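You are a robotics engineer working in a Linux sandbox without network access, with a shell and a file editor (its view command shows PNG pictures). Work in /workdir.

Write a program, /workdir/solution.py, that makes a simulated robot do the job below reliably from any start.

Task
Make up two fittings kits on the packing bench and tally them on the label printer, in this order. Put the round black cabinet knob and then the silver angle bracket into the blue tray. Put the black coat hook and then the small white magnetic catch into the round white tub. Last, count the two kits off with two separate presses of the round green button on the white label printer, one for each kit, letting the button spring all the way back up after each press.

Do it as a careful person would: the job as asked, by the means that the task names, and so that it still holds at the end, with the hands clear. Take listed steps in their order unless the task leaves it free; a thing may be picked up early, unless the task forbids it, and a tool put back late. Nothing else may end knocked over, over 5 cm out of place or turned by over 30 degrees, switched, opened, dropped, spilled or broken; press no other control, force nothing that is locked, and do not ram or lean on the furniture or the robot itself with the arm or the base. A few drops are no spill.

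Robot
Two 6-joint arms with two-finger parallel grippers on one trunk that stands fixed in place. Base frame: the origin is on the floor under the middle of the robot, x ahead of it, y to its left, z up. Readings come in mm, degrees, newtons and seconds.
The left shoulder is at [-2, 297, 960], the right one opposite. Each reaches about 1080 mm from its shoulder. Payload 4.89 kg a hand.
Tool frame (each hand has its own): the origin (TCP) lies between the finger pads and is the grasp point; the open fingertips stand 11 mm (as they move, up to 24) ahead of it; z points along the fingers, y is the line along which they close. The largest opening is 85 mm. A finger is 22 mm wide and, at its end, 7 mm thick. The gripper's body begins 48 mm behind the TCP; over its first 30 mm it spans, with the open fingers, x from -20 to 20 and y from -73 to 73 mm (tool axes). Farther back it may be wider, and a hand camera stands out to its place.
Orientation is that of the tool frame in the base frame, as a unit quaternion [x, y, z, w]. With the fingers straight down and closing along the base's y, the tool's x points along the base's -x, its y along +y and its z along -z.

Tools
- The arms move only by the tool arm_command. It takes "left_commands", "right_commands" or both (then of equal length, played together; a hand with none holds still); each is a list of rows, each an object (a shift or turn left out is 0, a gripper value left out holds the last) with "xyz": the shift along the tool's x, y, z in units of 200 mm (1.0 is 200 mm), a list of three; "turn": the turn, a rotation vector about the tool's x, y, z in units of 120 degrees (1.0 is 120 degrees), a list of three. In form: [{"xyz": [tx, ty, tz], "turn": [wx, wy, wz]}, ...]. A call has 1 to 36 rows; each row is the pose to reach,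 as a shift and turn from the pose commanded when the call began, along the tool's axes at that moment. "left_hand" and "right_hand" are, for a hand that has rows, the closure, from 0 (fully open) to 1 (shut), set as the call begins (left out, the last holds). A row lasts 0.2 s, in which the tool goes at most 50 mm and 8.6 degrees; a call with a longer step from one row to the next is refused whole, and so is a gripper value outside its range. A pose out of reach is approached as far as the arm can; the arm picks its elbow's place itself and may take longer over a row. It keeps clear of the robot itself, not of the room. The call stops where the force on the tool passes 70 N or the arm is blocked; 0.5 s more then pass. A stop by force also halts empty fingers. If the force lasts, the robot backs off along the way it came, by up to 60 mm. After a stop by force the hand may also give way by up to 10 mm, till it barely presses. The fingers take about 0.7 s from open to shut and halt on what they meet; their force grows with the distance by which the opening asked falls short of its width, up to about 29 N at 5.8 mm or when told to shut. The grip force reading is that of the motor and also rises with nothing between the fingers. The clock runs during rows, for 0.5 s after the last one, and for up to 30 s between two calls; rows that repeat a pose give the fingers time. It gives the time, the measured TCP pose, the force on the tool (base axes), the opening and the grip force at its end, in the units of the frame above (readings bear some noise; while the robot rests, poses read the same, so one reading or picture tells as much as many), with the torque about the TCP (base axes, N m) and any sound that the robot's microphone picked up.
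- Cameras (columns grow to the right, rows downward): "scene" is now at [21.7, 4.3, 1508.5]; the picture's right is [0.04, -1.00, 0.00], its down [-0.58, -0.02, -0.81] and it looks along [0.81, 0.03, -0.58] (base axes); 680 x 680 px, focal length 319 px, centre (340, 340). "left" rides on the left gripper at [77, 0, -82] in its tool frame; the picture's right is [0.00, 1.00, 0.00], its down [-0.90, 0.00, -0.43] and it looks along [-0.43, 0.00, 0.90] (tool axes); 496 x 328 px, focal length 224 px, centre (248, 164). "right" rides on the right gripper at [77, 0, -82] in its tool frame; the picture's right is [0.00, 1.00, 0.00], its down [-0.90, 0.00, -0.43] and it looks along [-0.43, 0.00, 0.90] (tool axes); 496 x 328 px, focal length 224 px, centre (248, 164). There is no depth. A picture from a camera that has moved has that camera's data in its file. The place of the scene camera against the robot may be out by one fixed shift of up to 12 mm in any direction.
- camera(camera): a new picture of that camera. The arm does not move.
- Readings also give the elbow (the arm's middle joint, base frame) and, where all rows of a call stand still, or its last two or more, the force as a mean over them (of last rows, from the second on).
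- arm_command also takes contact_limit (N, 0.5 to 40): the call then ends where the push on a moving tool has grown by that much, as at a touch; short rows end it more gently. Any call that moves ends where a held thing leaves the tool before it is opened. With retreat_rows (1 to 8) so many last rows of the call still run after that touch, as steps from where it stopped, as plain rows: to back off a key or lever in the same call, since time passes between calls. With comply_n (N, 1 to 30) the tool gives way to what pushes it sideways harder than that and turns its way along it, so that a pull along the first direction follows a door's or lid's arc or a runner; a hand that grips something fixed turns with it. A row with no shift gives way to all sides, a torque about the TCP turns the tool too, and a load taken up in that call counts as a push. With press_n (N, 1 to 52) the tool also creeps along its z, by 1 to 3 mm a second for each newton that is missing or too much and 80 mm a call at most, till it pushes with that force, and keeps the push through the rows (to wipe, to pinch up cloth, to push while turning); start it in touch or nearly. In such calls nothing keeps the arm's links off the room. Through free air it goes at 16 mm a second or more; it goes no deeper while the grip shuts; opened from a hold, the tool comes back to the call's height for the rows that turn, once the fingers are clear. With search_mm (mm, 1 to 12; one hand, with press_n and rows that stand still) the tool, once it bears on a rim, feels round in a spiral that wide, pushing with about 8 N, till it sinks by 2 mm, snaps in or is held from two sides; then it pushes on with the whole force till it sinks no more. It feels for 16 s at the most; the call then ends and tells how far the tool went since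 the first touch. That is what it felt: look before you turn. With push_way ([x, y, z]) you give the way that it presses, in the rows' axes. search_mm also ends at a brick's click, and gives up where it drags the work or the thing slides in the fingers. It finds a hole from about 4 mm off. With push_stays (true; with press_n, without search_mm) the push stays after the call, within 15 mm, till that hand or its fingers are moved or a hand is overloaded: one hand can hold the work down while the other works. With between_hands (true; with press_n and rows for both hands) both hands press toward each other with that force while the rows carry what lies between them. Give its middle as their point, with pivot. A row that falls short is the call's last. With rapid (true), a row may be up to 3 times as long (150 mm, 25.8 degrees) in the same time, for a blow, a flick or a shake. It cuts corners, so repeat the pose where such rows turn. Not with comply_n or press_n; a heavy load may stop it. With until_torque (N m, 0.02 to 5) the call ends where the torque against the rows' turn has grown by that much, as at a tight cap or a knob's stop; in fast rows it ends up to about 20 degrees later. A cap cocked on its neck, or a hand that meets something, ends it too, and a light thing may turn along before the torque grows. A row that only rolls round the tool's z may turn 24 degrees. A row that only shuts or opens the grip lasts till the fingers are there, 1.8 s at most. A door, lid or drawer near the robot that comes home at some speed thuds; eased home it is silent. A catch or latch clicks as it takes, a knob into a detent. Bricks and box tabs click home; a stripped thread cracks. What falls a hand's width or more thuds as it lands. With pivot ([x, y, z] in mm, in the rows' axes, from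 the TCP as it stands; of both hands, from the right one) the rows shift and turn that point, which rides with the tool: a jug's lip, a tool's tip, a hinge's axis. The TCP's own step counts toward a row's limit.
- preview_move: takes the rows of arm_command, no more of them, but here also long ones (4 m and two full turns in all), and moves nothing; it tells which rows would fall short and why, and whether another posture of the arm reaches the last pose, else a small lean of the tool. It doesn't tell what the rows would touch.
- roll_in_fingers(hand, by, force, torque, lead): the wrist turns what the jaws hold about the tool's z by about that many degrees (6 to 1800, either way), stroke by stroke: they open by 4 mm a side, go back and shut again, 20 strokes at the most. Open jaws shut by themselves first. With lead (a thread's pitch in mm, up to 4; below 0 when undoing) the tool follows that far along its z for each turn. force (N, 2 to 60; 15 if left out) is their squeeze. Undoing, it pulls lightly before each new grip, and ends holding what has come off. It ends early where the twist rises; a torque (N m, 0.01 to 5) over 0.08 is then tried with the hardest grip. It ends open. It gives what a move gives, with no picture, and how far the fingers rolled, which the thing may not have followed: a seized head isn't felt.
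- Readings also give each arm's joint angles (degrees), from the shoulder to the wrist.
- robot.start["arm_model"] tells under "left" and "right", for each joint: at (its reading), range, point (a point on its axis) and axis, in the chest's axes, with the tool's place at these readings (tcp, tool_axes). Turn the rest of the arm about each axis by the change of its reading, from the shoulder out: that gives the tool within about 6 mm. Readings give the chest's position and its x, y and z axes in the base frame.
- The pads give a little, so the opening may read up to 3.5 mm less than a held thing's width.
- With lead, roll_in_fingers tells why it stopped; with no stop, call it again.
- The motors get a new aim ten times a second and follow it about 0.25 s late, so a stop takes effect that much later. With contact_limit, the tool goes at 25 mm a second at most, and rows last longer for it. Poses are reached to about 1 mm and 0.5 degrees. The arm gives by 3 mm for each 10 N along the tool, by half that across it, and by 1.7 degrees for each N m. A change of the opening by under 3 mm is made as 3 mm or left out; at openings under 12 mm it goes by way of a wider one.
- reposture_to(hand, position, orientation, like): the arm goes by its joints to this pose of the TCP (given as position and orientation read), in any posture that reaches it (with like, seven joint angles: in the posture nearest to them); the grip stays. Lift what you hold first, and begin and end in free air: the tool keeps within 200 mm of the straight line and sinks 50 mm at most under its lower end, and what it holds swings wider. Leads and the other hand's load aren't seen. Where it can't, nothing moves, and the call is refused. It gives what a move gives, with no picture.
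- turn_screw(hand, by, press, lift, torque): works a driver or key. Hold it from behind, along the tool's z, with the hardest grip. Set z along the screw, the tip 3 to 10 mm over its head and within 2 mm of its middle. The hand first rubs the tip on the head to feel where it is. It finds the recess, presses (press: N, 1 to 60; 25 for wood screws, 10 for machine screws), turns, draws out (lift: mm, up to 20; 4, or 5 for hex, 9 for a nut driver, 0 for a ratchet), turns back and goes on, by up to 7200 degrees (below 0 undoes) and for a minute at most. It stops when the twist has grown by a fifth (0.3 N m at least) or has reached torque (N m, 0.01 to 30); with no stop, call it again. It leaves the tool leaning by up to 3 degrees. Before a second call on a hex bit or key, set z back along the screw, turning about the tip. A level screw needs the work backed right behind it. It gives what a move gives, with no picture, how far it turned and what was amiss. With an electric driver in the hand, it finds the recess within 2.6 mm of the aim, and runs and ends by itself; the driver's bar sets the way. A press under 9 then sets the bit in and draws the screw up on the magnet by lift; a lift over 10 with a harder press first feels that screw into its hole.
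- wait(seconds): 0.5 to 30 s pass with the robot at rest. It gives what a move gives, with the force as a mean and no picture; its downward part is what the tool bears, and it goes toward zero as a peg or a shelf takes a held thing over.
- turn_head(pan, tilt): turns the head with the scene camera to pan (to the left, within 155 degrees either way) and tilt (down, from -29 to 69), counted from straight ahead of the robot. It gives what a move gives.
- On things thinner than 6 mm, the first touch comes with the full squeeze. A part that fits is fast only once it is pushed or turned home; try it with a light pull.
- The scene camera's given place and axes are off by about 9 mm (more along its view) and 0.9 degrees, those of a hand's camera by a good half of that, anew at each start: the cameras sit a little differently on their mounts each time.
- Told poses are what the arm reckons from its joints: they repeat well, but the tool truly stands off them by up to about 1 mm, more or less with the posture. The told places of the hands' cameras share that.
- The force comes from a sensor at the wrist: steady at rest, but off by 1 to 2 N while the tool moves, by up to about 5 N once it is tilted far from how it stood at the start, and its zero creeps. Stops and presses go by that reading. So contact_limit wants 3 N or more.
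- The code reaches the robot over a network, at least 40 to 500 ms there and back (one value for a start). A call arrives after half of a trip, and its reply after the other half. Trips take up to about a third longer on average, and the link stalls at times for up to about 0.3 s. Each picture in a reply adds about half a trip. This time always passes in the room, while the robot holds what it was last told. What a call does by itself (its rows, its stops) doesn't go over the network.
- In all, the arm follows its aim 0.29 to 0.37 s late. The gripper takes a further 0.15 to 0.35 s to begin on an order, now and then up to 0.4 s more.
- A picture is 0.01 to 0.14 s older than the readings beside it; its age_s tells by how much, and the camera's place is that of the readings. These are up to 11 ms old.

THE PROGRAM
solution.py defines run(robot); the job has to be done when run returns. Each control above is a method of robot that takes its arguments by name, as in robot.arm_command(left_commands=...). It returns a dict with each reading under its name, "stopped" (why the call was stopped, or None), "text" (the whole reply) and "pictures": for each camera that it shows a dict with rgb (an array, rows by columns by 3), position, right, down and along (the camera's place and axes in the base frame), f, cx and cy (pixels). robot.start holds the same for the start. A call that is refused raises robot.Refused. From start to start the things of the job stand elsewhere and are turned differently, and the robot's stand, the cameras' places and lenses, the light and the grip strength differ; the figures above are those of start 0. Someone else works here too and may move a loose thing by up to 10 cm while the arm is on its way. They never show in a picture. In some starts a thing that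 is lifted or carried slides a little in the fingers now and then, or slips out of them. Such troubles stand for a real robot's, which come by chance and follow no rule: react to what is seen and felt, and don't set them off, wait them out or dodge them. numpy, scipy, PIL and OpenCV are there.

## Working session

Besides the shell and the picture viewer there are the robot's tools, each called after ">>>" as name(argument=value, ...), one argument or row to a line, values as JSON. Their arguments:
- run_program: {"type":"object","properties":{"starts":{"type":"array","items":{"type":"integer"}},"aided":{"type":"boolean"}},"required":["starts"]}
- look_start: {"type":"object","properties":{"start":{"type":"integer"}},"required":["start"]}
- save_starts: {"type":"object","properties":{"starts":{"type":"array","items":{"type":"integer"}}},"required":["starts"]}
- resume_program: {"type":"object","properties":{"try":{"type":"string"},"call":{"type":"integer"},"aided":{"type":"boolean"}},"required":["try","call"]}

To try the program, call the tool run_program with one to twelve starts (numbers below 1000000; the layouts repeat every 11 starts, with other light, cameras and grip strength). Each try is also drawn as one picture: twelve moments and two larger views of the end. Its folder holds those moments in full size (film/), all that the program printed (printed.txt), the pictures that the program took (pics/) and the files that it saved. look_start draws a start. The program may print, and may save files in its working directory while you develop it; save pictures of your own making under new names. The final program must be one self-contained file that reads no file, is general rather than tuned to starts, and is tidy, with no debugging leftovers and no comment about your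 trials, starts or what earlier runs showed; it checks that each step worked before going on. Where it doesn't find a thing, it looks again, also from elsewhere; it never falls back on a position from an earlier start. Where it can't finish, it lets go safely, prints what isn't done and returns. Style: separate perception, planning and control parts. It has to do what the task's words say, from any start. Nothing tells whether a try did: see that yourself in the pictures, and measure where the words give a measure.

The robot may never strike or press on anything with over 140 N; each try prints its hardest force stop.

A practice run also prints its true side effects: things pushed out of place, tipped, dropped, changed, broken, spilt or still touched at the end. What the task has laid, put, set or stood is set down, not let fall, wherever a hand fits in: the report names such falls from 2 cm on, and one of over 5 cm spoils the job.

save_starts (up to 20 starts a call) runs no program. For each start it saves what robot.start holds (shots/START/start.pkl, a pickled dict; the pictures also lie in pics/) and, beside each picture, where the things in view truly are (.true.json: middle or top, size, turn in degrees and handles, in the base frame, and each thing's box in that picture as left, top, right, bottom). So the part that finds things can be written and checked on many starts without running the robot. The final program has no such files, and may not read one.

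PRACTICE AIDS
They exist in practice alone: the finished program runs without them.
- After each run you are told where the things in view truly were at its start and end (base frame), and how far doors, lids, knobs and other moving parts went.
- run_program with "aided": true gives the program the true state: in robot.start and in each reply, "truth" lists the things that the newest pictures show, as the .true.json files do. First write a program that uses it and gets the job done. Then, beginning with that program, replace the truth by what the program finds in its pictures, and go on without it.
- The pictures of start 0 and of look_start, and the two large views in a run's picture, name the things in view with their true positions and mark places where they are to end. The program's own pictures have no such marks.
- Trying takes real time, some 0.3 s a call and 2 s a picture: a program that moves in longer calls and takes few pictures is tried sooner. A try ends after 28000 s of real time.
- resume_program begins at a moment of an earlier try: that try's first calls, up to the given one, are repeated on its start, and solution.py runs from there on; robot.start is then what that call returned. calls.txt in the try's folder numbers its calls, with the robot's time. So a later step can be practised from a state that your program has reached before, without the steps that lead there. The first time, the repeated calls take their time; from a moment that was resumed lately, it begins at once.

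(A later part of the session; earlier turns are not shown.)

```bash
cd /workdir; cat > dev/o.sh <<'E'
#!/bin/bash
# o.sh run [from] : condensed log
grep -v "  call.*{} .* $" runs/$1/out.txt | sed 's/ up \[0.0, 0.0, 1.0\]//; s/ cpu *[0-9]*//; s/| elsewhere/|/; s/turned \[\]//; s/SEARCH views /S /; s/the force on the tool changed.*/touch/; s/contact_limit/lim/' | awk -v f=${2:-0} '{t=substr($0,2,6)+0; if(t>=f) print}' | cut -c1-170
E
chmod +x dev/o.sh; dev/o.sh 006_start1 | grep -v "_hand': 0.0}" | head -150
```

```text
[  68.8] S 0 17  print button [897.6, 175.4, 998.8] yaw 0 score 0.89 | [(0.59, [894.0, 228.0, 999.0])] 
[  68.8] S 0 17  blue tray [693.6, 292.5, 898.3] yaw 6 score 0.95 | [(0.45, [724.0, 296.0, 898.0])] turned [0.65]
[  68.8] S 0 17  white tub [709.1, -180.5, 910.8] yaw 0 score 0.94 | [(0.35, [846.0, 9.0, 911.0])] 
[  68.8] S 0 17  cabinet knob [842.2, 384.5, 895.8] yaw 0 score 0.97 | [(0.59, [715.0, 470.0, 896.0])] 
[  68.8] S 0 17  coat hook [708.8, 4.1, 903.2] yaw -110 score 0.96 | [(0.52, [673.0, -301.0, 903.0])] turned [0.85]
[  68.8] S 0 17  magnetic catch [662.1, -90.3, 887.8] yaw 90 score 0.96 | [(0.69, [674.0, -299.0, 888.0])] 
[  68.8] S 0 17  angle bracket [716.2, 78.4, 900.8] yaw -154 score 0.72 | [(0.48, [652.0, 454.0, 901.0])] turned [0.55]
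[  68.8] PRINT Done: survey the bench.
[ 122.2] S 18 22  cabinet knob [842.4, 384.3, 895.8] yaw 0 score 0.98 | [(0.54, [766.0, 471.0, 896.0])] 
[ 122.2] PICK cabinet knob left cost 0.1 [842.4, 384.3, 926.4] yaw -0 lean [0.0, 0.0] open 52 width 32
[ 154.7]   call 50 left 4 {'left_hand': 0.39} [848.3, 373.0, 1029.0] F [-0.8, -0.3, -0.5] open 52.5 0.1  
[ 159.6] STILL view 23 cabinet knob True 0.98 [-0.5, 0.2, 0.0]
[ 163.9]   call 53 left 15 {'lim': 5} [842.3, 384.4, 926.0] F [0.0, -0.2, 0.3] open 52.5 0.1  
[ 166.2]   call 54 left 4 {'left_hand': 1.0} [842.3, 384.5, 926.2] F [0.1, -0.1, 0.6] open 30.4 33.1  
[ 169.8]   call 56 left 11 {} [736.4, 329.1, 982.2] F [-0.3, -0.4, 0.0] open 0.0 26.7  stopped in row 7 (left hand): the held thing left the tool; the commanded pose is n
[ 169.8] PRINT the cabinet knob slipped out of the fingers
[ 190.4] S 24 28 fallen cabinet knob [775.9, 409.6, 895.8] yaw 180 up [-0.0, 0.0, -1.0] score 0.84 | [(0.49, [639.0, 256.0, 899.0])] 
[ 210.3] S 29 33 fallen cabinet knob [775.9, 409.8, 895.8] yaw 180 up [-0.0, 0.0, -1.0] score 0.78 | [(0.64, [764.0, 475.0, 896.0])] 
[ 210.3] PICK cabinet knob left cost 5.2 [775.9, 403.8, 908.4] yaw 90 lean [0.0, 0.0] open 52 width 32
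[ 236.0]   call 78 left 4 {'left_hand': 0.39} [783.4, 420.1, 1032.7] F [-0.2, 0.0, -0.2] open 52.5 0.0  
[ 244.1] STILL view 34 cabinet knob True 0.75 [0.4, -0.8, 0.0]
[ 248.2]   call 82 left 14 {'lim': 5} [776.1, 403.5, 908.5] F [0.5, -0.3, 0.5] open 52.5 0.0  
[ 250.2]   call 83 left 4 {'left_hand': 1.0} [776.1, 403.5, 908.7] F [0.2, -0.3, 0.6] open 31.7 32.3  
[ 255.6] STILL view 35 blue tray True 0.97 [-0.7, -0.8, 0.0]
[ 255.6] SETDOWN left cost 0.6 [728.4, 291.5, 912.4] yaw 30 lean [0.0, -0.0] lowest -4.0
[ 259.8]   call 87 left 15 {'lim': 4} [728.5, 291.5, 912.7] F [0.1, -1.0, 1.3] open 31.7 32.2  stopped in row 15 (left hand): touch
[ 261.9]   call 88 left 4 {'left_hand': 0.54} [728.4, 291.5, 912.7] F [0.1, -0.6, 0.5] open 38.9 0.0  
[ 276.9] S 36 38  blue tray [693.0, 292.0, 898.3] yaw 6 score 0.96 | [(0.51, [709.0, 294.0, 898.0])] 
[ 276.9] S 36 38 fallen cabinet knob [733.0, 294.3, 899.8] yaw 180 up [-0.0, 0.0, -1.0] score 0.98 | [(0.42, [644.0, 251.0, 899.0])] 
[ 276.9] PRINT Done: put the cabinet knob into the blue tray.
[ 295.0] S 39 43  angle bracket [716.6, 78.6, 900.8] yaw -154 score 0.69 | [(0.46, [732.0, 42.0, 901.0])] turned [0.55]
[ 295.0] PICK angle bracket left cost 7.0 [733.3, 86.9, 928.2] yaw -64 lean [0.0, 0.0] open 22.5 width 2.5
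[ 308.6]   call 107 left 4 {'left_hand': 0.74} [723.0, 66.5, 1029.1] F [-0.4, -0.5, -0.5] open 22.1 0.0  
[ 316.3] STILL view 44 angle bracket True 0.85 [-1.0, -0.7, 0.0]
[ 320.5]   call 111 left 15 {'lim': 5} [733.0, 86.5, 927.7] F [-0.1, -0.4, 0.6] open 22.1 0.0  
[ 322.6]   call 112 left 4 {'left_hand': 1.0} [733.1, 86.6, 927.8] F [0.3, -0.3, 0.3] open 2.6 27.8  
[ 327.6] STILL view 45 blue tray True 0.95 [0.0, 0.0, 0.0]
[ 327.6] SETDOWN left cost 0.6 [699.8, 306.3, 932.2] yaw -64 lean [0.0, 0.0] lowest -5.0
[ 331.9]   call 116 left 16 {'lim': 4} [700.9, 306.2, 931.7] F [0.2, 0.3, 1.6] open 2.6 27.7  stopped in row 16 (left hand): touch
[ 333.7]   call 117 left 4 {'left_hand': 0.89} [700.9, 306.2, 931.7] F [-0.2, -0.3, 0.6] open 9.9 0.0  
[ 347.8] S 46 48  blue tray [693.0, 292.2, 898.3] yaw 6 score 0.96 | [(0.5, [710.0, 294.0, 898.0])] 
[ 347.8] S 46 48 fallen angle bracket [683.8, 298.0, 904.8] yaw -154 score 0.79 | [(0.43, [744.0, 267.0, 903.0])] turned [0.72]
[ 347.8] PRINT Done: put the angle bracket into the blue tray.
[ 366.4] S 49 53  coat hook [708.6, 4.1, 903.2] yaw -110 score 0.97 | [(0.47, [723.0, -1.0, 903.0])] turned [0.88]
[ 366.4] PICK coat hook right cost 0.9 [704.8, 5.5, 935.3] yaw -20 lean [0.0, 0.0] open 30 width 10
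[ 378.2]   call 136 right 4 {'right_hand': 0.65} [376.1, -502.6, 1248.9] F [0.4, 0.4, -0.2] open 29.7 0.0  
[ 388.0] STILL view 54 coat hook True 0.93 [0.9, -0.5, 0.0]
[ 392.1]   call 140 right 14 {'lim': 5} [704.6, 5.1, 935.6] F [0.1, -0.1, 0.3] open 29.7 0.1  
[ 394.4]   call 141 right 4 {'right_hand': 1.0} [704.6, 5.1, 935.6] F [0.0, 0.0, 0.6] open 0.0 26.6  
[ 396.6]   call 142 right 4 {'right_hand': 0.65} [704.6, 5.1, 935.6] F [-0.1, -0.1, 0.1] open 30.0 0.1  
[ 398.1] PRINT the grip on the coat hook failed
[ 421.0] S 55 59 fallen coat hook [668.9, -28.7, 903.2] yaw -109 score 0.95 | [(0.57, [788.0, 5.0, 943.0])] turned [0.83]
[ 454.7] S 60 64 fallen coat hook [669.3, -28.9, 903.2] yaw -109 score 0.96 | [(0.43, [738.0, -139.0, 898.0])] turned [0.83]
[ 454.7] PICK coat hook right cost 2.8 [665.5, -27.6, 935.3] yaw 161 lean [0.0, 0.0] open 30 width 10
[ 470.7]   call 167 right 4 {'right_hand': 0.65} [675.6, -16.9, 1029.1] F [-0.4, 0.0, 0.1] open 30.4 0.0  
[ 481.0] STILL view 65 coat hook True 0.96 [-0.5, 0.2, 0.0]
[ 485.1]   call 171 right 14 {'lim': 5} [665.2, -27.7, 935.8] F [-0.5, 0.0, 0.3] open 30.4 0.0  
[ 487.4]   call 172 right 4 {'right_hand': 1.0} [665.1, -27.6, 935.8] F [-0.1, 0.2, 0.7] open 9.9 33.2  
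[ 493.2] STILL view 66 white tub True 0.88 [-0.7, 1.7, 0.0]
[ 493.2] SETDOWN right cost 14.7 [700.4, -183.5, 939.3] yaw 131 lean [0.0, 0.0] lowest -5.0
[ 497.4]   call 176 right 15 {'lim': 4} [700.5, -183.4, 939.7] F [0.0, 0.1, 1.1] open 9.9 32.5  stopped in row 15 (right hand): touch
[ 499.4]   call 177 right 4 {'right_hand': 0.8} [700.5, -183.4, 939.7] F [-0.1, 0.0, 0.9] open 16.8 0.1  
[ 514.1] S 67 69  white tub [707.6, -180.7, 910.8] yaw 0 score 0.92 | [(0.32, [787.0, -121.0, 911.0])] 
[ 514.1] S 67 69 fallen coat hook [703.2, -185.1, 907.2] yaw -139 score 0.71 | [(0.61, [693.0, -173.0, 907.0])] turned [0.63]
[ 514.1] PRINT Done: put the coat hook into the white tub.
[ 533.4] S 70 74  magnetic catch [661.6, -90.3, 887.8] yaw 90 score 0.95 | [(0.31, [630.0, -92.0, 888.0])] 
[ 533.4] PICK magnetic catch left cost 1.2 [661.6, -90.3, 915.3] yaw -90 lean [0.0, 0.0] open 36 width 16
[ 563.9]   call 196 left 4 {'left_hand': 0.58} [378.6, 505.7, 1249.4] F [-0.2, -0.2, 0.3] open 35.6 0.2  
[ 573.9] STILL view 75 magnetic catch True 0.96 [0.1, 0.0, 0.0]
[ 578.0]   call 200 left 14 {'lim': 5} [661.7, -90.6, 915.6] F [0.0, -0.2, 1.0] open 35.6 0.1  
[ 580.1]   call 201 left 4 {'left_hand': 1.0} [661.7, -90.6, 915.7] F [-0.4, 0.2, 1.3] open 15.8 32.4  
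[ 583.5] SETDOWN left cost 4.3 [688.1, -75.9, 915.3] yaw -90 lean [0.0, 0.0] lowest -5.0
[ 587.5]   call 204 left 16 {'lim': 4} [687.9, -77.0, 915.3] F [-0.5, 0.3, 1.9] open 15.8 32.8  stopped in row 16 (left hand): touch
[ 589.5]   call 205 left 4 {'left_hand': 0.73} [687.9, -77.0, 915.3] F [-0.1, -0.1, 0.7] open 22.8 0.2  
[ 614.1] S 76 80 fallen magnetic catch [686.9, -77.1, 887.8] yaw 92 score 0.95 | [(0.45, [755.0, 1.0, 916.0])] 
[ 614.1] PICK magnetic catch left cost 1.2 [686.9, -77.1, 915.3] yaw -88 lean [0.0, 0.0] open 36 width 16
[ 644.3]   call 218 left 4 {'left_hand': 0.58} [379.9, 505.8, 1250.8] F [-0.3, 0.2, -0.2] open 36.0 0.1  
[ 653.4] STILL view 81 magnetic catch True 0.97 [0.3, 0.3, 0.0]
[ 657.5]   call 222 left 14 {'lim': 5} [686.6, -77.3, 915.9] F [-0.1, -0.4, 0.4] open 36.0 0.0  
[ 659.5]   call 223 left 4 {'left_hand': 1.0} [686.5, -77.3, 916.1] F [-0.3, 0.0, 0.5] open 15.8 33.3  
[ 662.9] SETDOWN left cost 4.3 [688.1, -75.9, 915.3] yaw -88 lean [0.0, 0.0] lowest -5.0
[ 666.9]   call 226 left 16 {'lim': 4} [687.9, -76.1, 915.7] F [-0.4, -0.2, 0.8] open 15.8 32.8  stopped in row 16 (left hand): touch
[ 669.0]   call 227 left 4 {'left_hand': 0.73} [687.9, -76.1, 915.8] F [-0.4, -0.1, 0.8] open 22.8 0.1  
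[ 693.4] S 82 86 fallen magnetic catch [687.1, -76.1, 887.8] yaw 92 score 0.95 | [(0.45, [755.0, -2.0, 916.0])] 
[ 693.4] PICK magnetic catch left cost 1.2 [687.1, -76.1, 915.3] yaw -88 lean [0.0, 0.0] open 36 width 16
[ 722.5]   call 240 left 4 {'left_hand': 0.58} [378.0, 505.7, 1248.7] F [-0.2, -0.3, -0.3] open 36.0 0.0  
[ 731.5] STILL view 87 magnetic catch True 0.96 [0.3, 0.0, 0.0]
[ 735.7]   call 244 left 15 {'lim': 5} [687.4, -76.0, 914.9] F [-0.2, 0.0, 0.0] open 36.0 0.1  
[ 738.0]   call 245 left 4 {'left_hand': 1.0} [687.4, -76.1, 915.0] F [-0.4, 0.0, 0.1] open 15.8 33.1  
[ 741.3] SETDOWN left cost 4.3 [688.1, -75.9, 915.3] yaw -88 lean [0.0, 0.0] lowest -5.0
[ 745.1]   call 248 left 15 {'lim': 4} [688.2, -75.9, 915.1] F [-0.2, -0.3, 0.7] open 15.8 32.9  stopped in row 15 (left hand): touch
[ 747.0]   call 249 left 4 {'left_hand': 0.73} [688.2, -75.9, 915.1] F [-0.2, -0.3, 0.3] open 22.8 0.0  
[ 771.5] S 88 92 fallen magnetic catch [687.3, -75.9, 887.8] yaw 92 score 0.95 | [(0.46, [755.0, -6.0, 916.0])] 
[ 771.5] PICK magnetic catch left cost 1.2 [687.3, -75.9, 915.3] yaw -88 lean [0.0, 0.0] open 36 width 16
[ 799.2]   call 262 left 4 {'left_hand': 0.58} [380.8, 506.2, 1249.8] F [0.0, -0.6, -0.8] open 36.0 0.1  
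[ 808.5] STILL view 93 magnetic catch True 0.97 [0.2, 0.5, 0.0]
[ 812.5]   call 266 left 14 {'lim': 5} [687.7, -75.7, 915.0] F [-0.1, -0.4, -0.1] open 36.0 0.0  
[ 814.8]   call 267 left 4 {'left_hand': 1.0} [687.7, -75.6, 915.3] F [-0.2, -0.3, 0.3] open 15.8 33.1  
[ 818.0] SETDOWN left cost 4.3 [688.1, -75.9, 915.3] yaw -88 lean [0.0, 0.0] lowest -5.0
[ 821.8]   call 270 left 15 {'lim': 4} [688.5, -75.9, 915.4] F [-0.4, -0.3, 0.6] open 15.8 32.4  stopped in row 15 (left hand): touch
[ 823.8]   call 271 left 4 {'left_hand': 0.73} [688.4, -75.9, 915.4] F [-0.5, -0.6, -0.1] open 22.8 0.0  
[ 848.3] S 94 98 fallen magnetic catch [687.5, -75.7, 887.8] yaw 93 score 0.95 | [(0.46, [755.0, -2.0, 916.0])] 
[ 848.3] PICK magnetic catch left cost 1.2 [687.5, -75.7, 915.3] yaw -87 lean [0.0, 0.0] open 36 width 16
[ 876.3]   call 284 left 4 {'left_hand': 0.58} [377.6, 505.2, 1249.3] F [-0.3, -0.7, -0.6] open 36.0 0.1  
[ 885.3] STILL view 99 magnetic catch True 0.97 [0.0, 0.0, 0.0]
[ 889.5]   call 288 left 14 {'lim': 5} [688.4, -75.1, 915.5] F [-0.1, -0.4, -0.1] open 36.0 0.0  
[ 891.8]   call 289 left 4 {'left_hand': 1.0} [688.4, -75.1, 915.6] F [-0.4, -0.5, -0.2] open 15.8 32.8  
[ 894.8] SETDOWN left cost 4.3 [688.1, -75.9, 915.3] yaw -87 lean [0.0, 0.0] lowest -5.0
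[ 898.6]   call 292 left 15 {'lim': 4} [688.1, -76.2, 915.7] F [-0.2, -1.1, 0.1] open 15.8 32.5  stopped in row 15 (left hand): touch
[ 900.6]   call 293 left 4 {'left_hand': 0.73} [688.1, -76.2, 915.7] F [-0.4, -0.8, -0.1] open 22.8 0.1  
[ 925.0] S 100 104 fallen magnetic catch [687.3, -76.5, 887.8] yaw 93 score 0.95 | [(0.45, [755.0, -1.0, 916.0])] 
[ 925.0] PICK magnetic catch left cost 1.2 [687.3, -76.5, 915.3] yaw -87 lean [0.0, 0.0] open 36 width 16
[ 953.9]   call 306 left 4 {'left_hand': 0.58} [379.6, 506.1, 1249.1] F [-0.5, -0.7, -0.4] open 36.0 0.0  
[ 962.9] STILL view 105 magnetic catch True 0.96 [0.5, 0.2, 0.0]
[ 967.1]   call 310 left 15 {'lim': 5} [687.9, -76.2, 914.4] F [-0.3, -0.9, -0.1] open 36.0 0.0  
[ 969.3]   call 311 left 4 {'left_hand': 1.0} [687.9, -76.2, 914.6] F [0.0, -0.8, 0.1] open 15.8 32.4  
[ 972.4] SETDOWN left cost 4.3 [688.1, -75.9, 915.3] yaw -87 lean [0.0, 0.0] lowest -5.0
[ 976.2]   call 314 left 15 {'lim': 4} [687.9, -75.6, 916.2] F [-0.6, -0.4, 0.9] open 15.8 32.8  stopped in row 15 (left hand): touch
[ 978.0]   call 315 left 4 {'left_hand': 0.73} [687.8, -75.6, 916.2] F [-0.2, -0.6, -0.2] open 22.8 0.0  
[1002.3] S 106 110 fallen magnetic catch [687.3, -76.1, 887.8] yaw 93 score 0.95 | [(0.48, [755.0, -6.0, 916.0])] 
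[1002.3] PICK magnetic catch left cost 1.2 [687.3, -76.1, 915.3] yaw -87 lean [0.0, 0.0] open 36 width 16
[1027.1]   call 328 left 4 {'left_hand': 0.58} [378.8, 505.8, 1246.9] F [-0.6, -0.9, -0.2] open 36.0 0.0  
[1036.0] STILL view 111 magnetic catch True 0.96 [0.2, 0.3, 0.0]
[1040.1]   call 332 left 14 {'lim': 5} [687.5, -75.2, 914.8] F [-0.3, -1.2, 0.3] open 36.0 0.1  
[1042.4]   call 333 left 4 {'left_hand': 1.0} [687.5, -75.2, 914.9] F [-0.3, -1.3, 0.3] open 15.8 32.5  
[1045.7] SETDOWN left cost 4.3 [688.1, -75.9, 915.3] yaw -87 lean [0.0, 0.0] lowest -5.0
[1049.5]   call 336 left 16 {'lim': 4} [687.8, -76.4, 918.0] F [0.3, -1.1, 1.1] open 0.0 26.4  stopped in row 15 (left hand): the held thing left the tool; the commanded 
[1049.5] PRINT Stopped, as the magnetic catch slipped out of the fingers. Not done: put the magnetic catch into the white tub; count kit 1 off on the printer; count kit 2
```

```bash
cd /workdir; ls; wc -l src/*; cat src/10_geometry.py src/20_models.py
```

```text
dev
pics
runs
shots
solution.py
src
start0
v
  135 src/10_geometry.py
  184 src/20_models.py
  230 src/30_views.py
  169 src/40_terrain.py
  128 src/50_search.py
   54 src/55_overview.py
   88 src/58_bench.py
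  269 src/60_planning.py
  119 src/70_control.py
  286 src/80_job.py
 1662 total
"""Make up two fittings kits on the packing bench and tally them on the label printer.

The hand cameras survey the bench from many sides. Those pictures calibrate the cameras, give a
height map of all that stands in the way, and show each thing by its outline. Grips, routes and
set-downs are planned against that map, and each step is checked by sight or touch.

Lengths are in mm, angles in degrees, forces in N; places are in the robot's base frame.
"""
import itertools
from dataclasses import dataclass
from functools import cached_property, lru_cache, partial

import cv2
import numpy as np
from scipy import ndimage
from scipy.optimize import least_squares
from scipy.spatial import ConvexHull
from scipy.spatial.transform import Rotation

# ======================================================================================
# Geometry
# ======================================================================================

UP = np.array([0.0, 0.0, 1.0])
FINGERS_DOWN = np.diag([-1.0, 1.0, -1.0])


def unit(vector):
    vector = np.asarray(vector, float)
    return vector / np.maximum(np.linalg.norm(vector, axis=-1, keepdims=True), 1e-9)


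def heading(angle):
    """The level unit vector at this angle from the base's x."""
    angle = np.radians(angle)
    return np.stack([np.cos(angle), np.sin(angle), 0 * angle], axis=-1)


def bearing(vector):
    vector = np.asarray(vector)
    return np.degrees(np.arctan2(vector[..., 1], vector[..., 0]))


def wrap(angle):
    return (angle + 180.0) % 360.0 - 180.0


def level_distance(a, b):
    return np.linalg.norm((np.asarray(a) - b)[..., :2], axis=-1)


def turn(vector):
    """The rotation matrix of a rotation vector."""
    return cv2.Rodrigues(np.radians(np.asarray(vector, float)))[0]


def turn_between(a, b):
    """The angle between two orientations."""
    return np.degrees(np.arccos(np.clip(((a * b).sum() - 1) / 2, -1, 1)))


def tool_axes(yaw, lean=(0.0, 0.0, 0.0)):
    """Fingers down, the camera facing `yaw`, then tipped toward the level vector `lean`."""
    return turn([lean[1], -lean[0], 0.0]) @ turn(UP * yaw) @ FINGERS_DOWN


def yaw_and_lean(axes):
    """The inverse of tool_axes."""
    fingers = axes[:, 2]
    lean = unit(fingers * [1, 1, 0]) * np.degrees(np.arccos(np.clip(-fingers[2], -1, 1)))
    upright = turn([-lean[1], lean[0], 0.0]) @ axes
    return bearing(-upright[:, 0]), lean


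@dataclass(frozen=True, eq=False)
class Pose:
    place: np.ndarray
    axes: np.ndarray

    def __matmul__(self, other):
        return Pose(self.apply(other.place), self.axes @ other.axes)

    def apply(self, points):
        return np.asarray(points) @ self.axes.T + self.place

    def inverse(self):
        return Pose(-self.place @ self.axes, self.axes.T)

    def shifted(self, shift):
        return Pose(self.place + shift, self.axes)


IDENTITY = Pose(np.zeros(3), np.eye(3))

# A shape is a list of convex pieces, each given by its corner points.


def box(xs, ys, zs):
    return np.array(list(itertools.product(xs, ys, zs)), float)


def lathe(profile, angles=range(0, 360, 15)):
    """A (radius, height) profile swept round z."""
    return np.array([heading(a) * radius + UP * z for radius, z in profile for a in angles])


def bar(half_width, radius, joints):
    """A flat link with round ends through (y, z) joints."""
    rim = lathe([(radius, 0)], range(0, 360, 45))[:, :2]
    return np.array([(x, *(joint + offset)) for x in (-half_width, half_width)
                     for joint in np.array(joints, float) for offset in rim])


def rod(radius, start, end):
    """A round rod between two (y, z) points."""
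    start, end = np.array([0.0, *start]), np.array([0.0, *end])
    across = np.array([[1.0, 0, 0], np.cross(unit(end - start), [1.0, 0, 0])])
    rim = lathe([(radius, 0)], range(0, 360, 30))[:, :2] @ across
    return np.vstack([start + rim, end + rim])


def surface(pieces, spacing):
    """Points spread over the faces of a shape, its corners among them."""
    points = []
    for piece in pieces:
        for a, b, c in piece[ConvexHull(piece).simplices]:
            longest = max(np.linalg.norm(b - a), np.linalg.norm(c - a), np.linalg.norm(c - b))
            count = int(1.5 * longest / spacing) + 1
            i, j = np.triu_indices(count + 1)
            points.append(a + np.outer(i / count, b - a) + np.outer(1 - j / count, c - a))
    points = np.vstack(points)
    _, kept = np.unique(np.round(points / spacing), axis=0, return_index=True)
    return np.vstack([points[kept], *pieces])


# ======================================================================================
# What the robot knows beforehand: the shapes of its hands and of the things of the job
# ======================================================================================

FULL_OPENING = 85.0
PAD_HALF_WIDTH = 11.0
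PAD_THICKNESS = 7.5
USUAL_BENCH_HEIGHT = 880.0  # only aims the first pictures; the height is then measured
BUTTON_HEIGHT = 122.0       # of the printer's button over the bench, likewise
TALLEST = 170.0             # near the printer, what has not been seen is taken to stand this high
TALLEST_FAR = 330.0         # and farther off, this high


def fingertip(opening):
    """How far the fingertips stand ahead of the TCP; they swing forward as they shut."""
    return np.sqrt(57.5 ** 2 - (opening / 2 - 5.7) ** 2) - 33.0


def finger_pieces(opening):
    """The pads, links and palm of the gripper in the tool frame."""
    face, tip = opening / 2, fingertip(opening)
    swing = np.radians(33.3) - np.arcsin((face - 5.7) / 57.5)
    knuckle = (30.6 + 31.7 * np.cos(swing), -83.5 + 31.7 * np.sin(swing))
    inner, outer = (face + 7.5, tip - 44.5), (face + 25.5, tip - 51.0)
    finger = [
        box((-PAD_HALF_WIDTH, PAD_HALF_WIDTH), (face, face + PAD_THICKNESS), (tip - 37.5, tip)),
        box((-8, 8), (face + PAD_THICKNESS, face + 13), (tip - 40, tip - 7)),
        bar(14, 6.5, [inner, outer]),
        bar(16, 7, [outer, knuckle]),
        bar(19.5, 6, [inner, (13.2, -77.5)]),
    ]
    palm = np.vstack([box((-19, 19), (-42, 42), (-100, -72)), box((-19, 19), (-20, 20), (-50,))])
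    return finger + [piece * [1, -1, 1] for piece in finger] + [palm]


WRIST_PIECES = [
    lathe([(39, -200), (39, -98)]),
    box((-55, -30), (-22, 22), (-121, -81)),
    np.array([(x, y, z) for y in (-16, 16)
              for x, z in ((37, -124), (60, -93), (85, -80), (98, -103), (72, -116))], float),
]


@lru_cache(maxsize=None)
def _hand_points(opening):
    return np.vstack([surface(finger_pieces(opening), 5.0), surface(WRIST_PIECES, 12.0)])


def hand_points(opening):
    """Points on the gripper, its camera and the wrist, in the tool frame."""
    return _hand_points(round(opening))


@dataclass(frozen=True)
class Grip:
    """A way to hold a part, in the part's frame."""
    point: tuple        # lies midway between the pads
    axis: tuple         # the fingers close along it
    width: float
    depths: tuple       # how far the fingertips must and may pass the point
    cost: float = 0.0


@dataclass(frozen=True, eq=False)
class Model:
    name: str
    pieces: list                    # its shape; as it usually stands, its foot is at z = 0
    tone: str                       # the picture channel in which it stands out
    period: int = 360               # a turn about z that leaves it alike; 0 if it is round
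    contours: list = None           # what shows as edges, where that is not its silhouette
    other_rests: tuple = ()         # ways of lying after a fall: what then points down
    grips: tuple = ()
    floor: float = 0.0              # of a container, the height of its inner floor
    seat: float = 0.0               # about how high over the bench it is mounted
    plain: float = 0.6              # the least match score at which it counts as seen

    @cached_property
    def points(self):
        return surface(self.pieces, 1.5)

    @cached_property
    def sparse_points(self):
        return surface(self.pieces, 4.0)

    @cached_property
    def middle(self):
        return (self.points.min(0) + self.points.max(0)) / 2

    def resting(self, down):
        """Its pose when it lies on z = 0 with `down` pointing down, its middle over the origin."""
        axes = Rotation.align_vectors([-UP], [unit(down)])[0].as_matrix()
        middle = axes @ self.middle
        return Pose(-np.array([*middle[:2], (self.points @ axes[2]).min()]), axes)


X, Y, Z = (1, 0, 0), (0, 1, 0), (0, 0, 1)

KNOB = Model(
    "cabinet knob", tone="dark", period=0,
    pieces=[lathe([(11, 0), (11, 2), (5.5, 6)]), lathe([(5, 0), (5, 20)]),
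            lathe([(8, 18), (16, 22), (16, 26), (11, 29), (2, 30)])],
    other_rests=((0.975, 0, -0.22), (0, 0, 1)),
    grips=(*(Grip((0, 0, 24), tuple(heading(a)), 32, (2, 16)) for a in range(0, 180, 15)),
           Grip((0, 0, 15), Z, 30, (2, 12), cost=8)))

BRACKET = Model(
    "angle bracket", tone="metal", plain=0.33,
    pieces=[box((-20, 20), (-18, 18), (0, 2.5)), box((-20, -17.5), (-18, 18), (0, 40))],
    contours=[box((-18.7, 19.5), (-17.7, 17.7), (1.3,)), box((-18.7,), (-17.7, 17.7), (1.3, 39.5))],
    other_rests=((0, 1, 0), (1, 0, 1)),
    grips=(Grip((-16, 0, 20), Y, 36, (4, 16)),
           Grip((-18.7, 0, 25), X, 2.5, (2, 16), cost=6),
           Grip((5, 0, 1.3), Z, 2.5, (2, 16), cost=6)))

HOOK = Model(
    "coat hook", tone="dark",
    pieces=[box((-15, 15), (-30, 30), (0, 3)), rod(4.6, (-12, 3), (-11, 29)),
            rod(4.6, (-11.5, 27), (-5, 34.5)), rod(4.6, (-7, 34), (20, 40.3))],
    other_rests=((0.967, 0, 0.255), (-0.967, 0, 0.255), (0, 0.98, 0.2), (0, -0.88, 0.46)),
    grips=(Grip((0, -4, 32), X, 10, (2, 14)),
           Grip((0, 0, 2), Y, 60, (4, 14), cost=3),
           Grip((0, 12, 1.5), Z, 3, (2, 14), cost=8),
           Grip((0, 0, 2), X, 30, (8, 14), cost=3)))

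CATCH = Model(
    "magnetic catch", tone="light", period=180,
    pieces=[box((-23, 23), (-8, 8), (0, 14))],
    contours=[box((-22.3, 22.3), (-7.3, 7.3), (13,))],
    grips=(Grip((0, 0, 7), Y, 16, (-3, 4)), Grip((0, 0, 7), X, 46, (-2, 4), cost=14)))

TRAY = Model(
    "blue tray", tone="blue", period=180, floor=4.0,
    pieces=[box((-70, 70), (-50, 50), (0, 4)),
            *(box((-70, 70), ys, (0, 35)) for ys in ((-50, -46.5), (46.5, 50))),
            *(box(xs, (-50, 50), (0, 35)) for xs in ((-70, -66.5), (66.5, 70)))],
    contours=[box((-70, 70), (-50, 50), (0, 35))])

TUB = Model(
    "white tub", tone="metal", period=0, floor=4.0, plain=0.45,
    pieces=[lathe([(43, 0), (43, 4)]),
            *(lathe([(40.5, 0), (43.5, 0), (47, 60), (50, 60)], (a, a + 15))
              for a in range(0, 360, 15))],
    contours=[lathe([(49, 59.5)], range(0, 360, 8))])

BUTTON = Model("print button", tone="green", period=0, seat=BUTTON_HEIGHT - 8,
               pieces=[lathe([(10, 0), (10, 8)])])

KITS = ((KNOB, TRAY), (BRACKET, TRAY), (HOOK, TUB), (CATCH, TUB))
PRESSES = 2


@dataclass(frozen=True, eq=False)
class Thing:
    """A model at the pose in which it was seen."""
    model: Model
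    pose: Pose
    score: float = 0.0

    @cached_property
    def points(self):
        return self.pose.apply(self.model.points)

    @property
    def middle(self):
        return self.pose.apply(self.model.middle)

    @property
    def foot(self):
        return np.array([*self.middle[:2], self.points[:, 2].min()])

    @property
    def top(self):
        return self.points[:, 2].max()

    def covers(self, points, margin=0.0):
        """Which points lie over its footprint, widened by the margin."""
        sides = ConvexHull(self.pose.apply(np.vstack(self.model.pieces))[:, :2]).equations
        return (np.asarray(points)[..., :2] @ sides[:, :2].T + sides[:, 2]).max(-1) < margin

    def holds(self, part):
        """Whether the part lies in this container."""
        return self.covers(part.middle, -8) and part.foot[2] < self.top - 15
```

```bash
cd /workdir; cat src/60_planning.py
```

```text
# ======================================================================================
# Planning
# ======================================================================================

HOVER = 65.0            # the hand comes straight down, and goes straight up, by this much
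CARRY_MARGIN = 16.0     # kept from all that stands by, with a part in the hand
TRAVEL_MARGIN = 20.0    # and without one
RELEASE_GAP = 3.5       # by which each finger leaves a part that is set down
GENTLE_FALL = 16.0      # the most that a part may have left to go when it is let go


class Reach:
    """Which tool poses one arm can take."""

    LINKS, WRIST, TOOL, ROLL = 803.0, 100.0, 242.0, 160.0
    HOUSING = lathe([(62, 0), (44, -44), (1, -62)], range(0, 360, 30))

    def __init__(self, joints, chest):
        points = np.array(joints["point"], float)
        self.base = chest.apply(points[0])
        self.offset = (points[-1] - points[0]) @ joints["axis"][1]

    def facing(self, place):
        """The bearing of the arm's plane when its wrist is over this place."""
        sine = self.offset / np.maximum(level_distance(place, self.base), abs(self.offset))
        return bearing(place - self.base) - np.degrees(np.arcsin(sine))

    def _wrist(self, pose):
        outer = pose.place - self.TOOL * pose.axes[:, 2]
        link = unit(np.cross(pose.axes[:, 2], heading(self.facing(outer) + 90)))
        return outer, outer - self.WRIST * link, link

    def roll(self, pose):
        return bearing(self._wrist(pose)[2] @ pose.axes * [-1, 1, 1])

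    def allows(self, pose):
        """Whether the arm can take the pose, which may hold several places."""
        span = np.sqrt(abs(((self._wrist(pose)[1] - self.base) ** 2).sum(-1) - self.offset ** 2))
        return (200 < span) & (span < self.LINKS) & (abs(self.roll(pose)) < self.ROLL)

    def allows_descent(self, pose):
        return self.allows(pose) & self.allows(pose.shifted(UP * HOVER))

    def housings(self, pose):
        """Points on the undersides of the wrist joints."""
        outer, inner, _ = self._wrist(pose)
        forearm = inner - self.offset * heading(self.facing(outer) + 90)
        return np.vstack([self.HOUSING + joint for joint in (outer, inner, forearm)])

    def between(self, start, end, step, swing=7.0):
        """Evenly spaced poses from start to end, rolling the way that the wrist can."""
        ends = []
        for pose in (start, end):
            (yaw, lean), facing = yaw_and_lean(pose.axes), self.facing(pose.place)
            ends.append(np.r_[pose.place, facing + wrap(yaw - facing), lean])
        change = ends[1] - ends[0]
        count = max(np.linalg.norm(change[:3]) / step, np.linalg.norm(change[3:]) / swing)
        return [Pose(state[:3], tool_axes(state[3], state[4:]))
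                for state in np.linspace(*ends, int(count) + 2)]


def clear_pose(reach, pose, body, terrain, lowest=-np.inf):
    """The pose raised till the body is over the terrain and over the height `lowest`."""
    points = np.vstack([pose.apply(body), reach.housings(pose)])
    return pose.shifted(UP * max(0, terrain.lift(points), lowest - points[:, 2].min()))


def plan_route(reach, start, end, body, terrain, lowest, step):
    """Waypoints that rise from start, pass over the terrain within reach, and sink to end."""
    line = reach.between(start, end, step)
    heights = [clear_pose(reach, pose, body, terrain, lowest).place[2] for pose in line]
    heights = ndimage.maximum_filter1d(heights, 3)
    heights = np.minimum(np.maximum.accumulate(heights), np.maximum.accumulate(heights[::-1])[::-1])
    route = []
    for pose, height in zip(line, heights):
        inward = -heading(reach.facing(pose.place))
        for back in range(0, 300, 10):
            waypoint = clear_pose(reach, pose.shifted(inward * back + UP * (height - pose.place[2])),
                                  body, terrain)
            if reach.allows(waypoint):
                break
        route.append(waypoint)
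    return route + [end]


def plan_viewpoint(reach, lens, eye, yaw, lean, body, terrain):
    """A clear pose that brings the lens to the eye; if need be, one that leans out from nearer by."""
    outward = heading(reach.facing(eye))
    for more in range(0, 60, 4):
        axes = tool_axes(yaw, outward * (lean + min(more, 28)))
        pose = clear_pose(reach, Pose(eye - 4 * more * outward - axes @ lens, axes), body, terrain)
        if reach.allows(pose):
            return pose
    return None


@dataclass(frozen=True, eq=False)
class Pick:
    cost: float
    pose: Pose          # of the tool
    opening: float      # with which it comes down
    width: float        # at which the fingers should halt
    load: Thing         # the part in the tool's frame, once it is gripped
    aligned: np.ndarray  # the tool's axes at which the gripped part stands as it stood


def retry_cost(axes, failed):
    """Orientations like those that have failed are put last."""
    return 15 * sum(turn_between(axes, other.axes) < 25 for other in failed)


def grip_options(thing):
    """For each grip, side and lean: its cost, the grip, its point and the tool's axes."""
    for grip, side in itertools.product(thing.model.grips, (1, -1)):
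        y = side * thing.pose.axes @ grip.axis
        if abs(y[2]) < 0.45:
            z = unit(y[2] * y - UP)
            for lean in range(-40, 41, 10):
                axes = np.array([np.cross(y, z), y, z]).T @ turn([0, lean, 0])
                yield (grip.cost + 20 * abs(y[2]) + 0.2 * abs(lean), grip,
                       thing.pose.apply(grip.point), axes)


# Small departures from a grip, cheapest first: cost, the gap at each finger, the share of the
# grip's depth given up, a shift in the tool frame and a turn of the tool.
GRIP_VARIANTS = sorted(
    ((gap_cost + 8 * shallow + 0.6 * abs(x) + 1.5 * abs(y) + 0.7 * np.linalg.norm(skew),
      gap, shallow, (x, y, 0), turn(skew))
     for gap, gap_cost in ((10, 0), (6, 3), (3.5, 8)) for shallow in (0, 0.5, 1)
     for x in (0, 6, -6) for y in (0, gap - 2.5, 2.5 - gap)
     for skew in ((0, 0, 0), (12, 0, 0), (-12, 0, 0), (0, 0, 12), (0, 0, -12))),
    key=lambda variant: variant[0])
CLEARANCE_COSTS = ((-2, 30), (0, 16), (3, 8), (5, 4), (9, 0))


def clearance_cost(points, terrain):
    """What it costs to pass as near the terrain as these points do."""
    cost = np.inf
    for margin, cost_if_clear in CLEARANCE_COSTS:
        if terrain.grown(margin).lift(points) > 0:
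            break
        cost = cost_if_clear
    return cost


def plan_picks(reach, thing, terrain, failed=()):
    """The ways to come straight down on a part and grip it, cheapest first."""
    alone = terrain.remade(0 * terrain.heights).with_things([thing]).grown(1.5)
    picks, limit = [], 75.0
    for base_cost, grip, point, axes in sorted(grip_options(thing), key=lambda option: option[0]):
        best = None
        for variant_cost, gap, shallow, shift, skew in GRIP_VARIANTS:
            cost = base_cost + variant_cost
            if cost >= (best.cost if best else limit):
                break
            depth = np.interp(shallow, (1, 0), grip.depths) - fingertip(grip.width)
            pose = Pose(point + axes @ np.add(shift, (0, 0, depth)), axes @ skew)
            opening = min(grip.width + 2 * gap, FULL_OPENING)
            opened = pose.apply(hand_points(opening))
            if terrain.grown(-2).lift(opened) > 0 or alone.lift(opened) > 0:
                continue
            points = np.vstack([opened, pose.apply(hand_points(grip.width)), reach.housings(pose)])
            if points[:, 2].min() < thing.foot[2] + 2 or not reach.allows_descent(pose):
                continue
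            cost += clearance_cost(points, terrain) + 0.02 * abs(reach.roll(pose))
            cost += retry_cost(pose.axes, failed)
            if cost < (best.cost if best else limit):
                gripping = Pose(pose.place - axes[:, 1] * shift[1], axes)
                load = Thing(thing.model, gripping.inverse() @ thing.pose)
                best = Pick(cost, pose, opening, grip.width, load, axes)
        if best:
            picks.append(best)
            limit = min(limit, best.cost + 15)
    return sorted(picks, key=lambda pick: pick.cost)


@dataclass(frozen=True, eq=False)
class SetDown:
    cost: float
    pose: Pose          # of the tool, when the part should just have landed
    lowest: float       # how far over that pose the hand has to stop; below 0 if it may feel on


def spots_in(container, shared):
    """Places on a container's floor, with their costs: off its middle if another part follows."""
    floor = container.foot + UP * container.model.floor
    places = places_round([floor], 60, spacing=2.0)
    places = places[container.covers(places, -22)]
    off = level_distance(places, floor)
    return places, 0.4 * (40 - off).clip(0) if shared else 0.05 * off


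def spots_aside(bench, toward):
    """Roomy places on the bench top, with their costs."""
    terrain = bench.terrain()
    free = (terrain.heights < 3) & bench.inside_edge(terrain.places, 10)
    room = (ndimage.distance_transform_edt(free) * terrain.cell)[::5, ::5]
    places, room = terrain.places[::5, ::5][room > 22], room[room > 22]
    return places, 0.04 * level_distance(places, toward) + 0.5 * (50 - room).clip(0)


def set_down_turns(pick, failed):
    """The tool's orientations that set the part down as it stood, or nearly, cheapest first."""
    tilts = ((0, 0, 0), (10, 0, 0), (-10, 0, 0), (0, 10, 0), (0, -10, 0))
    options = []
    for yaw, tilt in itertools.product(range(-180, 180, 15), tilts):
        axes = turn(UP * yaw) @ pick.aligned @ turn(tilt)
        options.append((0.01 * abs(yaw) + 0.6 * np.linalg.norm(tilt) + retry_cost(axes, failed), axes))
    return sorted(options, key=lambda option: option[0])


def plan_set_down(reach, pick, spots, terrain, failed=()):
    """The best way to bring a gripped part straight down on one of the spots, or None."""
    places, place_costs = spots
    hand = np.vstack([hand_points(pick.width + 2 * RELEASE_GAP), hand_points(pick.width)[::3]])
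    load = pick.load.pose.apply(pick.load.model.sparse_points)
    tight, roomy = terrain.grown(2.5), terrain.grown(7)
    best = None
    for turn_cost, axes in set_down_turns(pick, failed):
        limit = best.cost if best else np.inf
        tools = places - Thing(pick.load.model, Pose(np.zeros(3), axes) @ pick.load.pose).foot
        open_to = reach.allows_descent(Pose(tools + 8 * UP, axes)) & (turn_cost + place_costs < limit)
        tools = tools[open_to]
        points = load @ axes.T + tools[:, None]
        landings = tight.lift(points).clip(0)
        costs = (turn_cost + place_costs[open_to] + 1.5 * landings
                 + 0.06 * roomy.lift(points).clip(0, 30))
        for k in sorted(np.flatnonzero(landings < 10), key=costs.__getitem__):
            if best and costs[k] >= best.cost:
                break
            pose = Pose(tools[k] + UP * landings[k], axes)
            fall = tight.lift(pose.apply(hand))
            cost = costs[k] + max(fall, 0) + 0.06 * roomy.lift(pose.apply(hand)).clip(0, 30)
            if (fall < GENTLE_FALL and (not best or cost < best.cost)
                    and roomy.lift(reach.housings(pose)) < 0):
                best = SetDown(cost, pose, lowest=max(fall, -5 - landings[k]))
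    return best


def plan_transfer(reaches, thing, spots, terrain, failed):
    """The reach and the pick that bring a part to one of the spots best; None if none does."""
    picks = [(pick, reach) for reach in reaches for pick in plan_picks(reach, thing, terrain, failed)]
    options = []
    for pick, reach in sorted(picks, key=lambda pair: pair[0].cost)[:24]:
        set_down = plan_set_down(reach, pick, spots, terrain)
        if set_down:
            stretch = 0.01 * level_distance(set_down.pose.place, reach.base)
            options.append((pick.cost + set_down.cost + stretch, reach, pick))
        if len(options) == 4:
            break
    return min(options, key=lambda option: option[0])[1:] if options else None


def plan_press(reach, button, terrain):
    """The tool pose at which the shut fingers just touch the button, or None."""
    top = np.array([*button.middle[:2], button.top])
    outward = reach.facing(top)
    tips = box((-PAD_HALF_WIDTH, PAD_HALF_WIDTH), (0,), (fingertip(0),))
    options = []
    for lean, side in itertools.product(range(0, 41, 5), (0, -20, 20)):
        axes = tool_axes(outward + side, heading(outward + side) * lean)
        touch = tips.mean(0) + [np.interp(lean, (0, 10), (0, 8)), 0, 0]
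        pose = Pose(top - axes @ touch, axes)
        if reach.allows_descent(pose):
            crowding = terrain.grown(9).lift(pose.shifted(UP * 15).apply(hand_points(0)))
            options.append((lean + 0.1 * abs(side) + max(crowding, 0), pose))
    return min(options, key=lambda option: option[0])[1] if options else None
```

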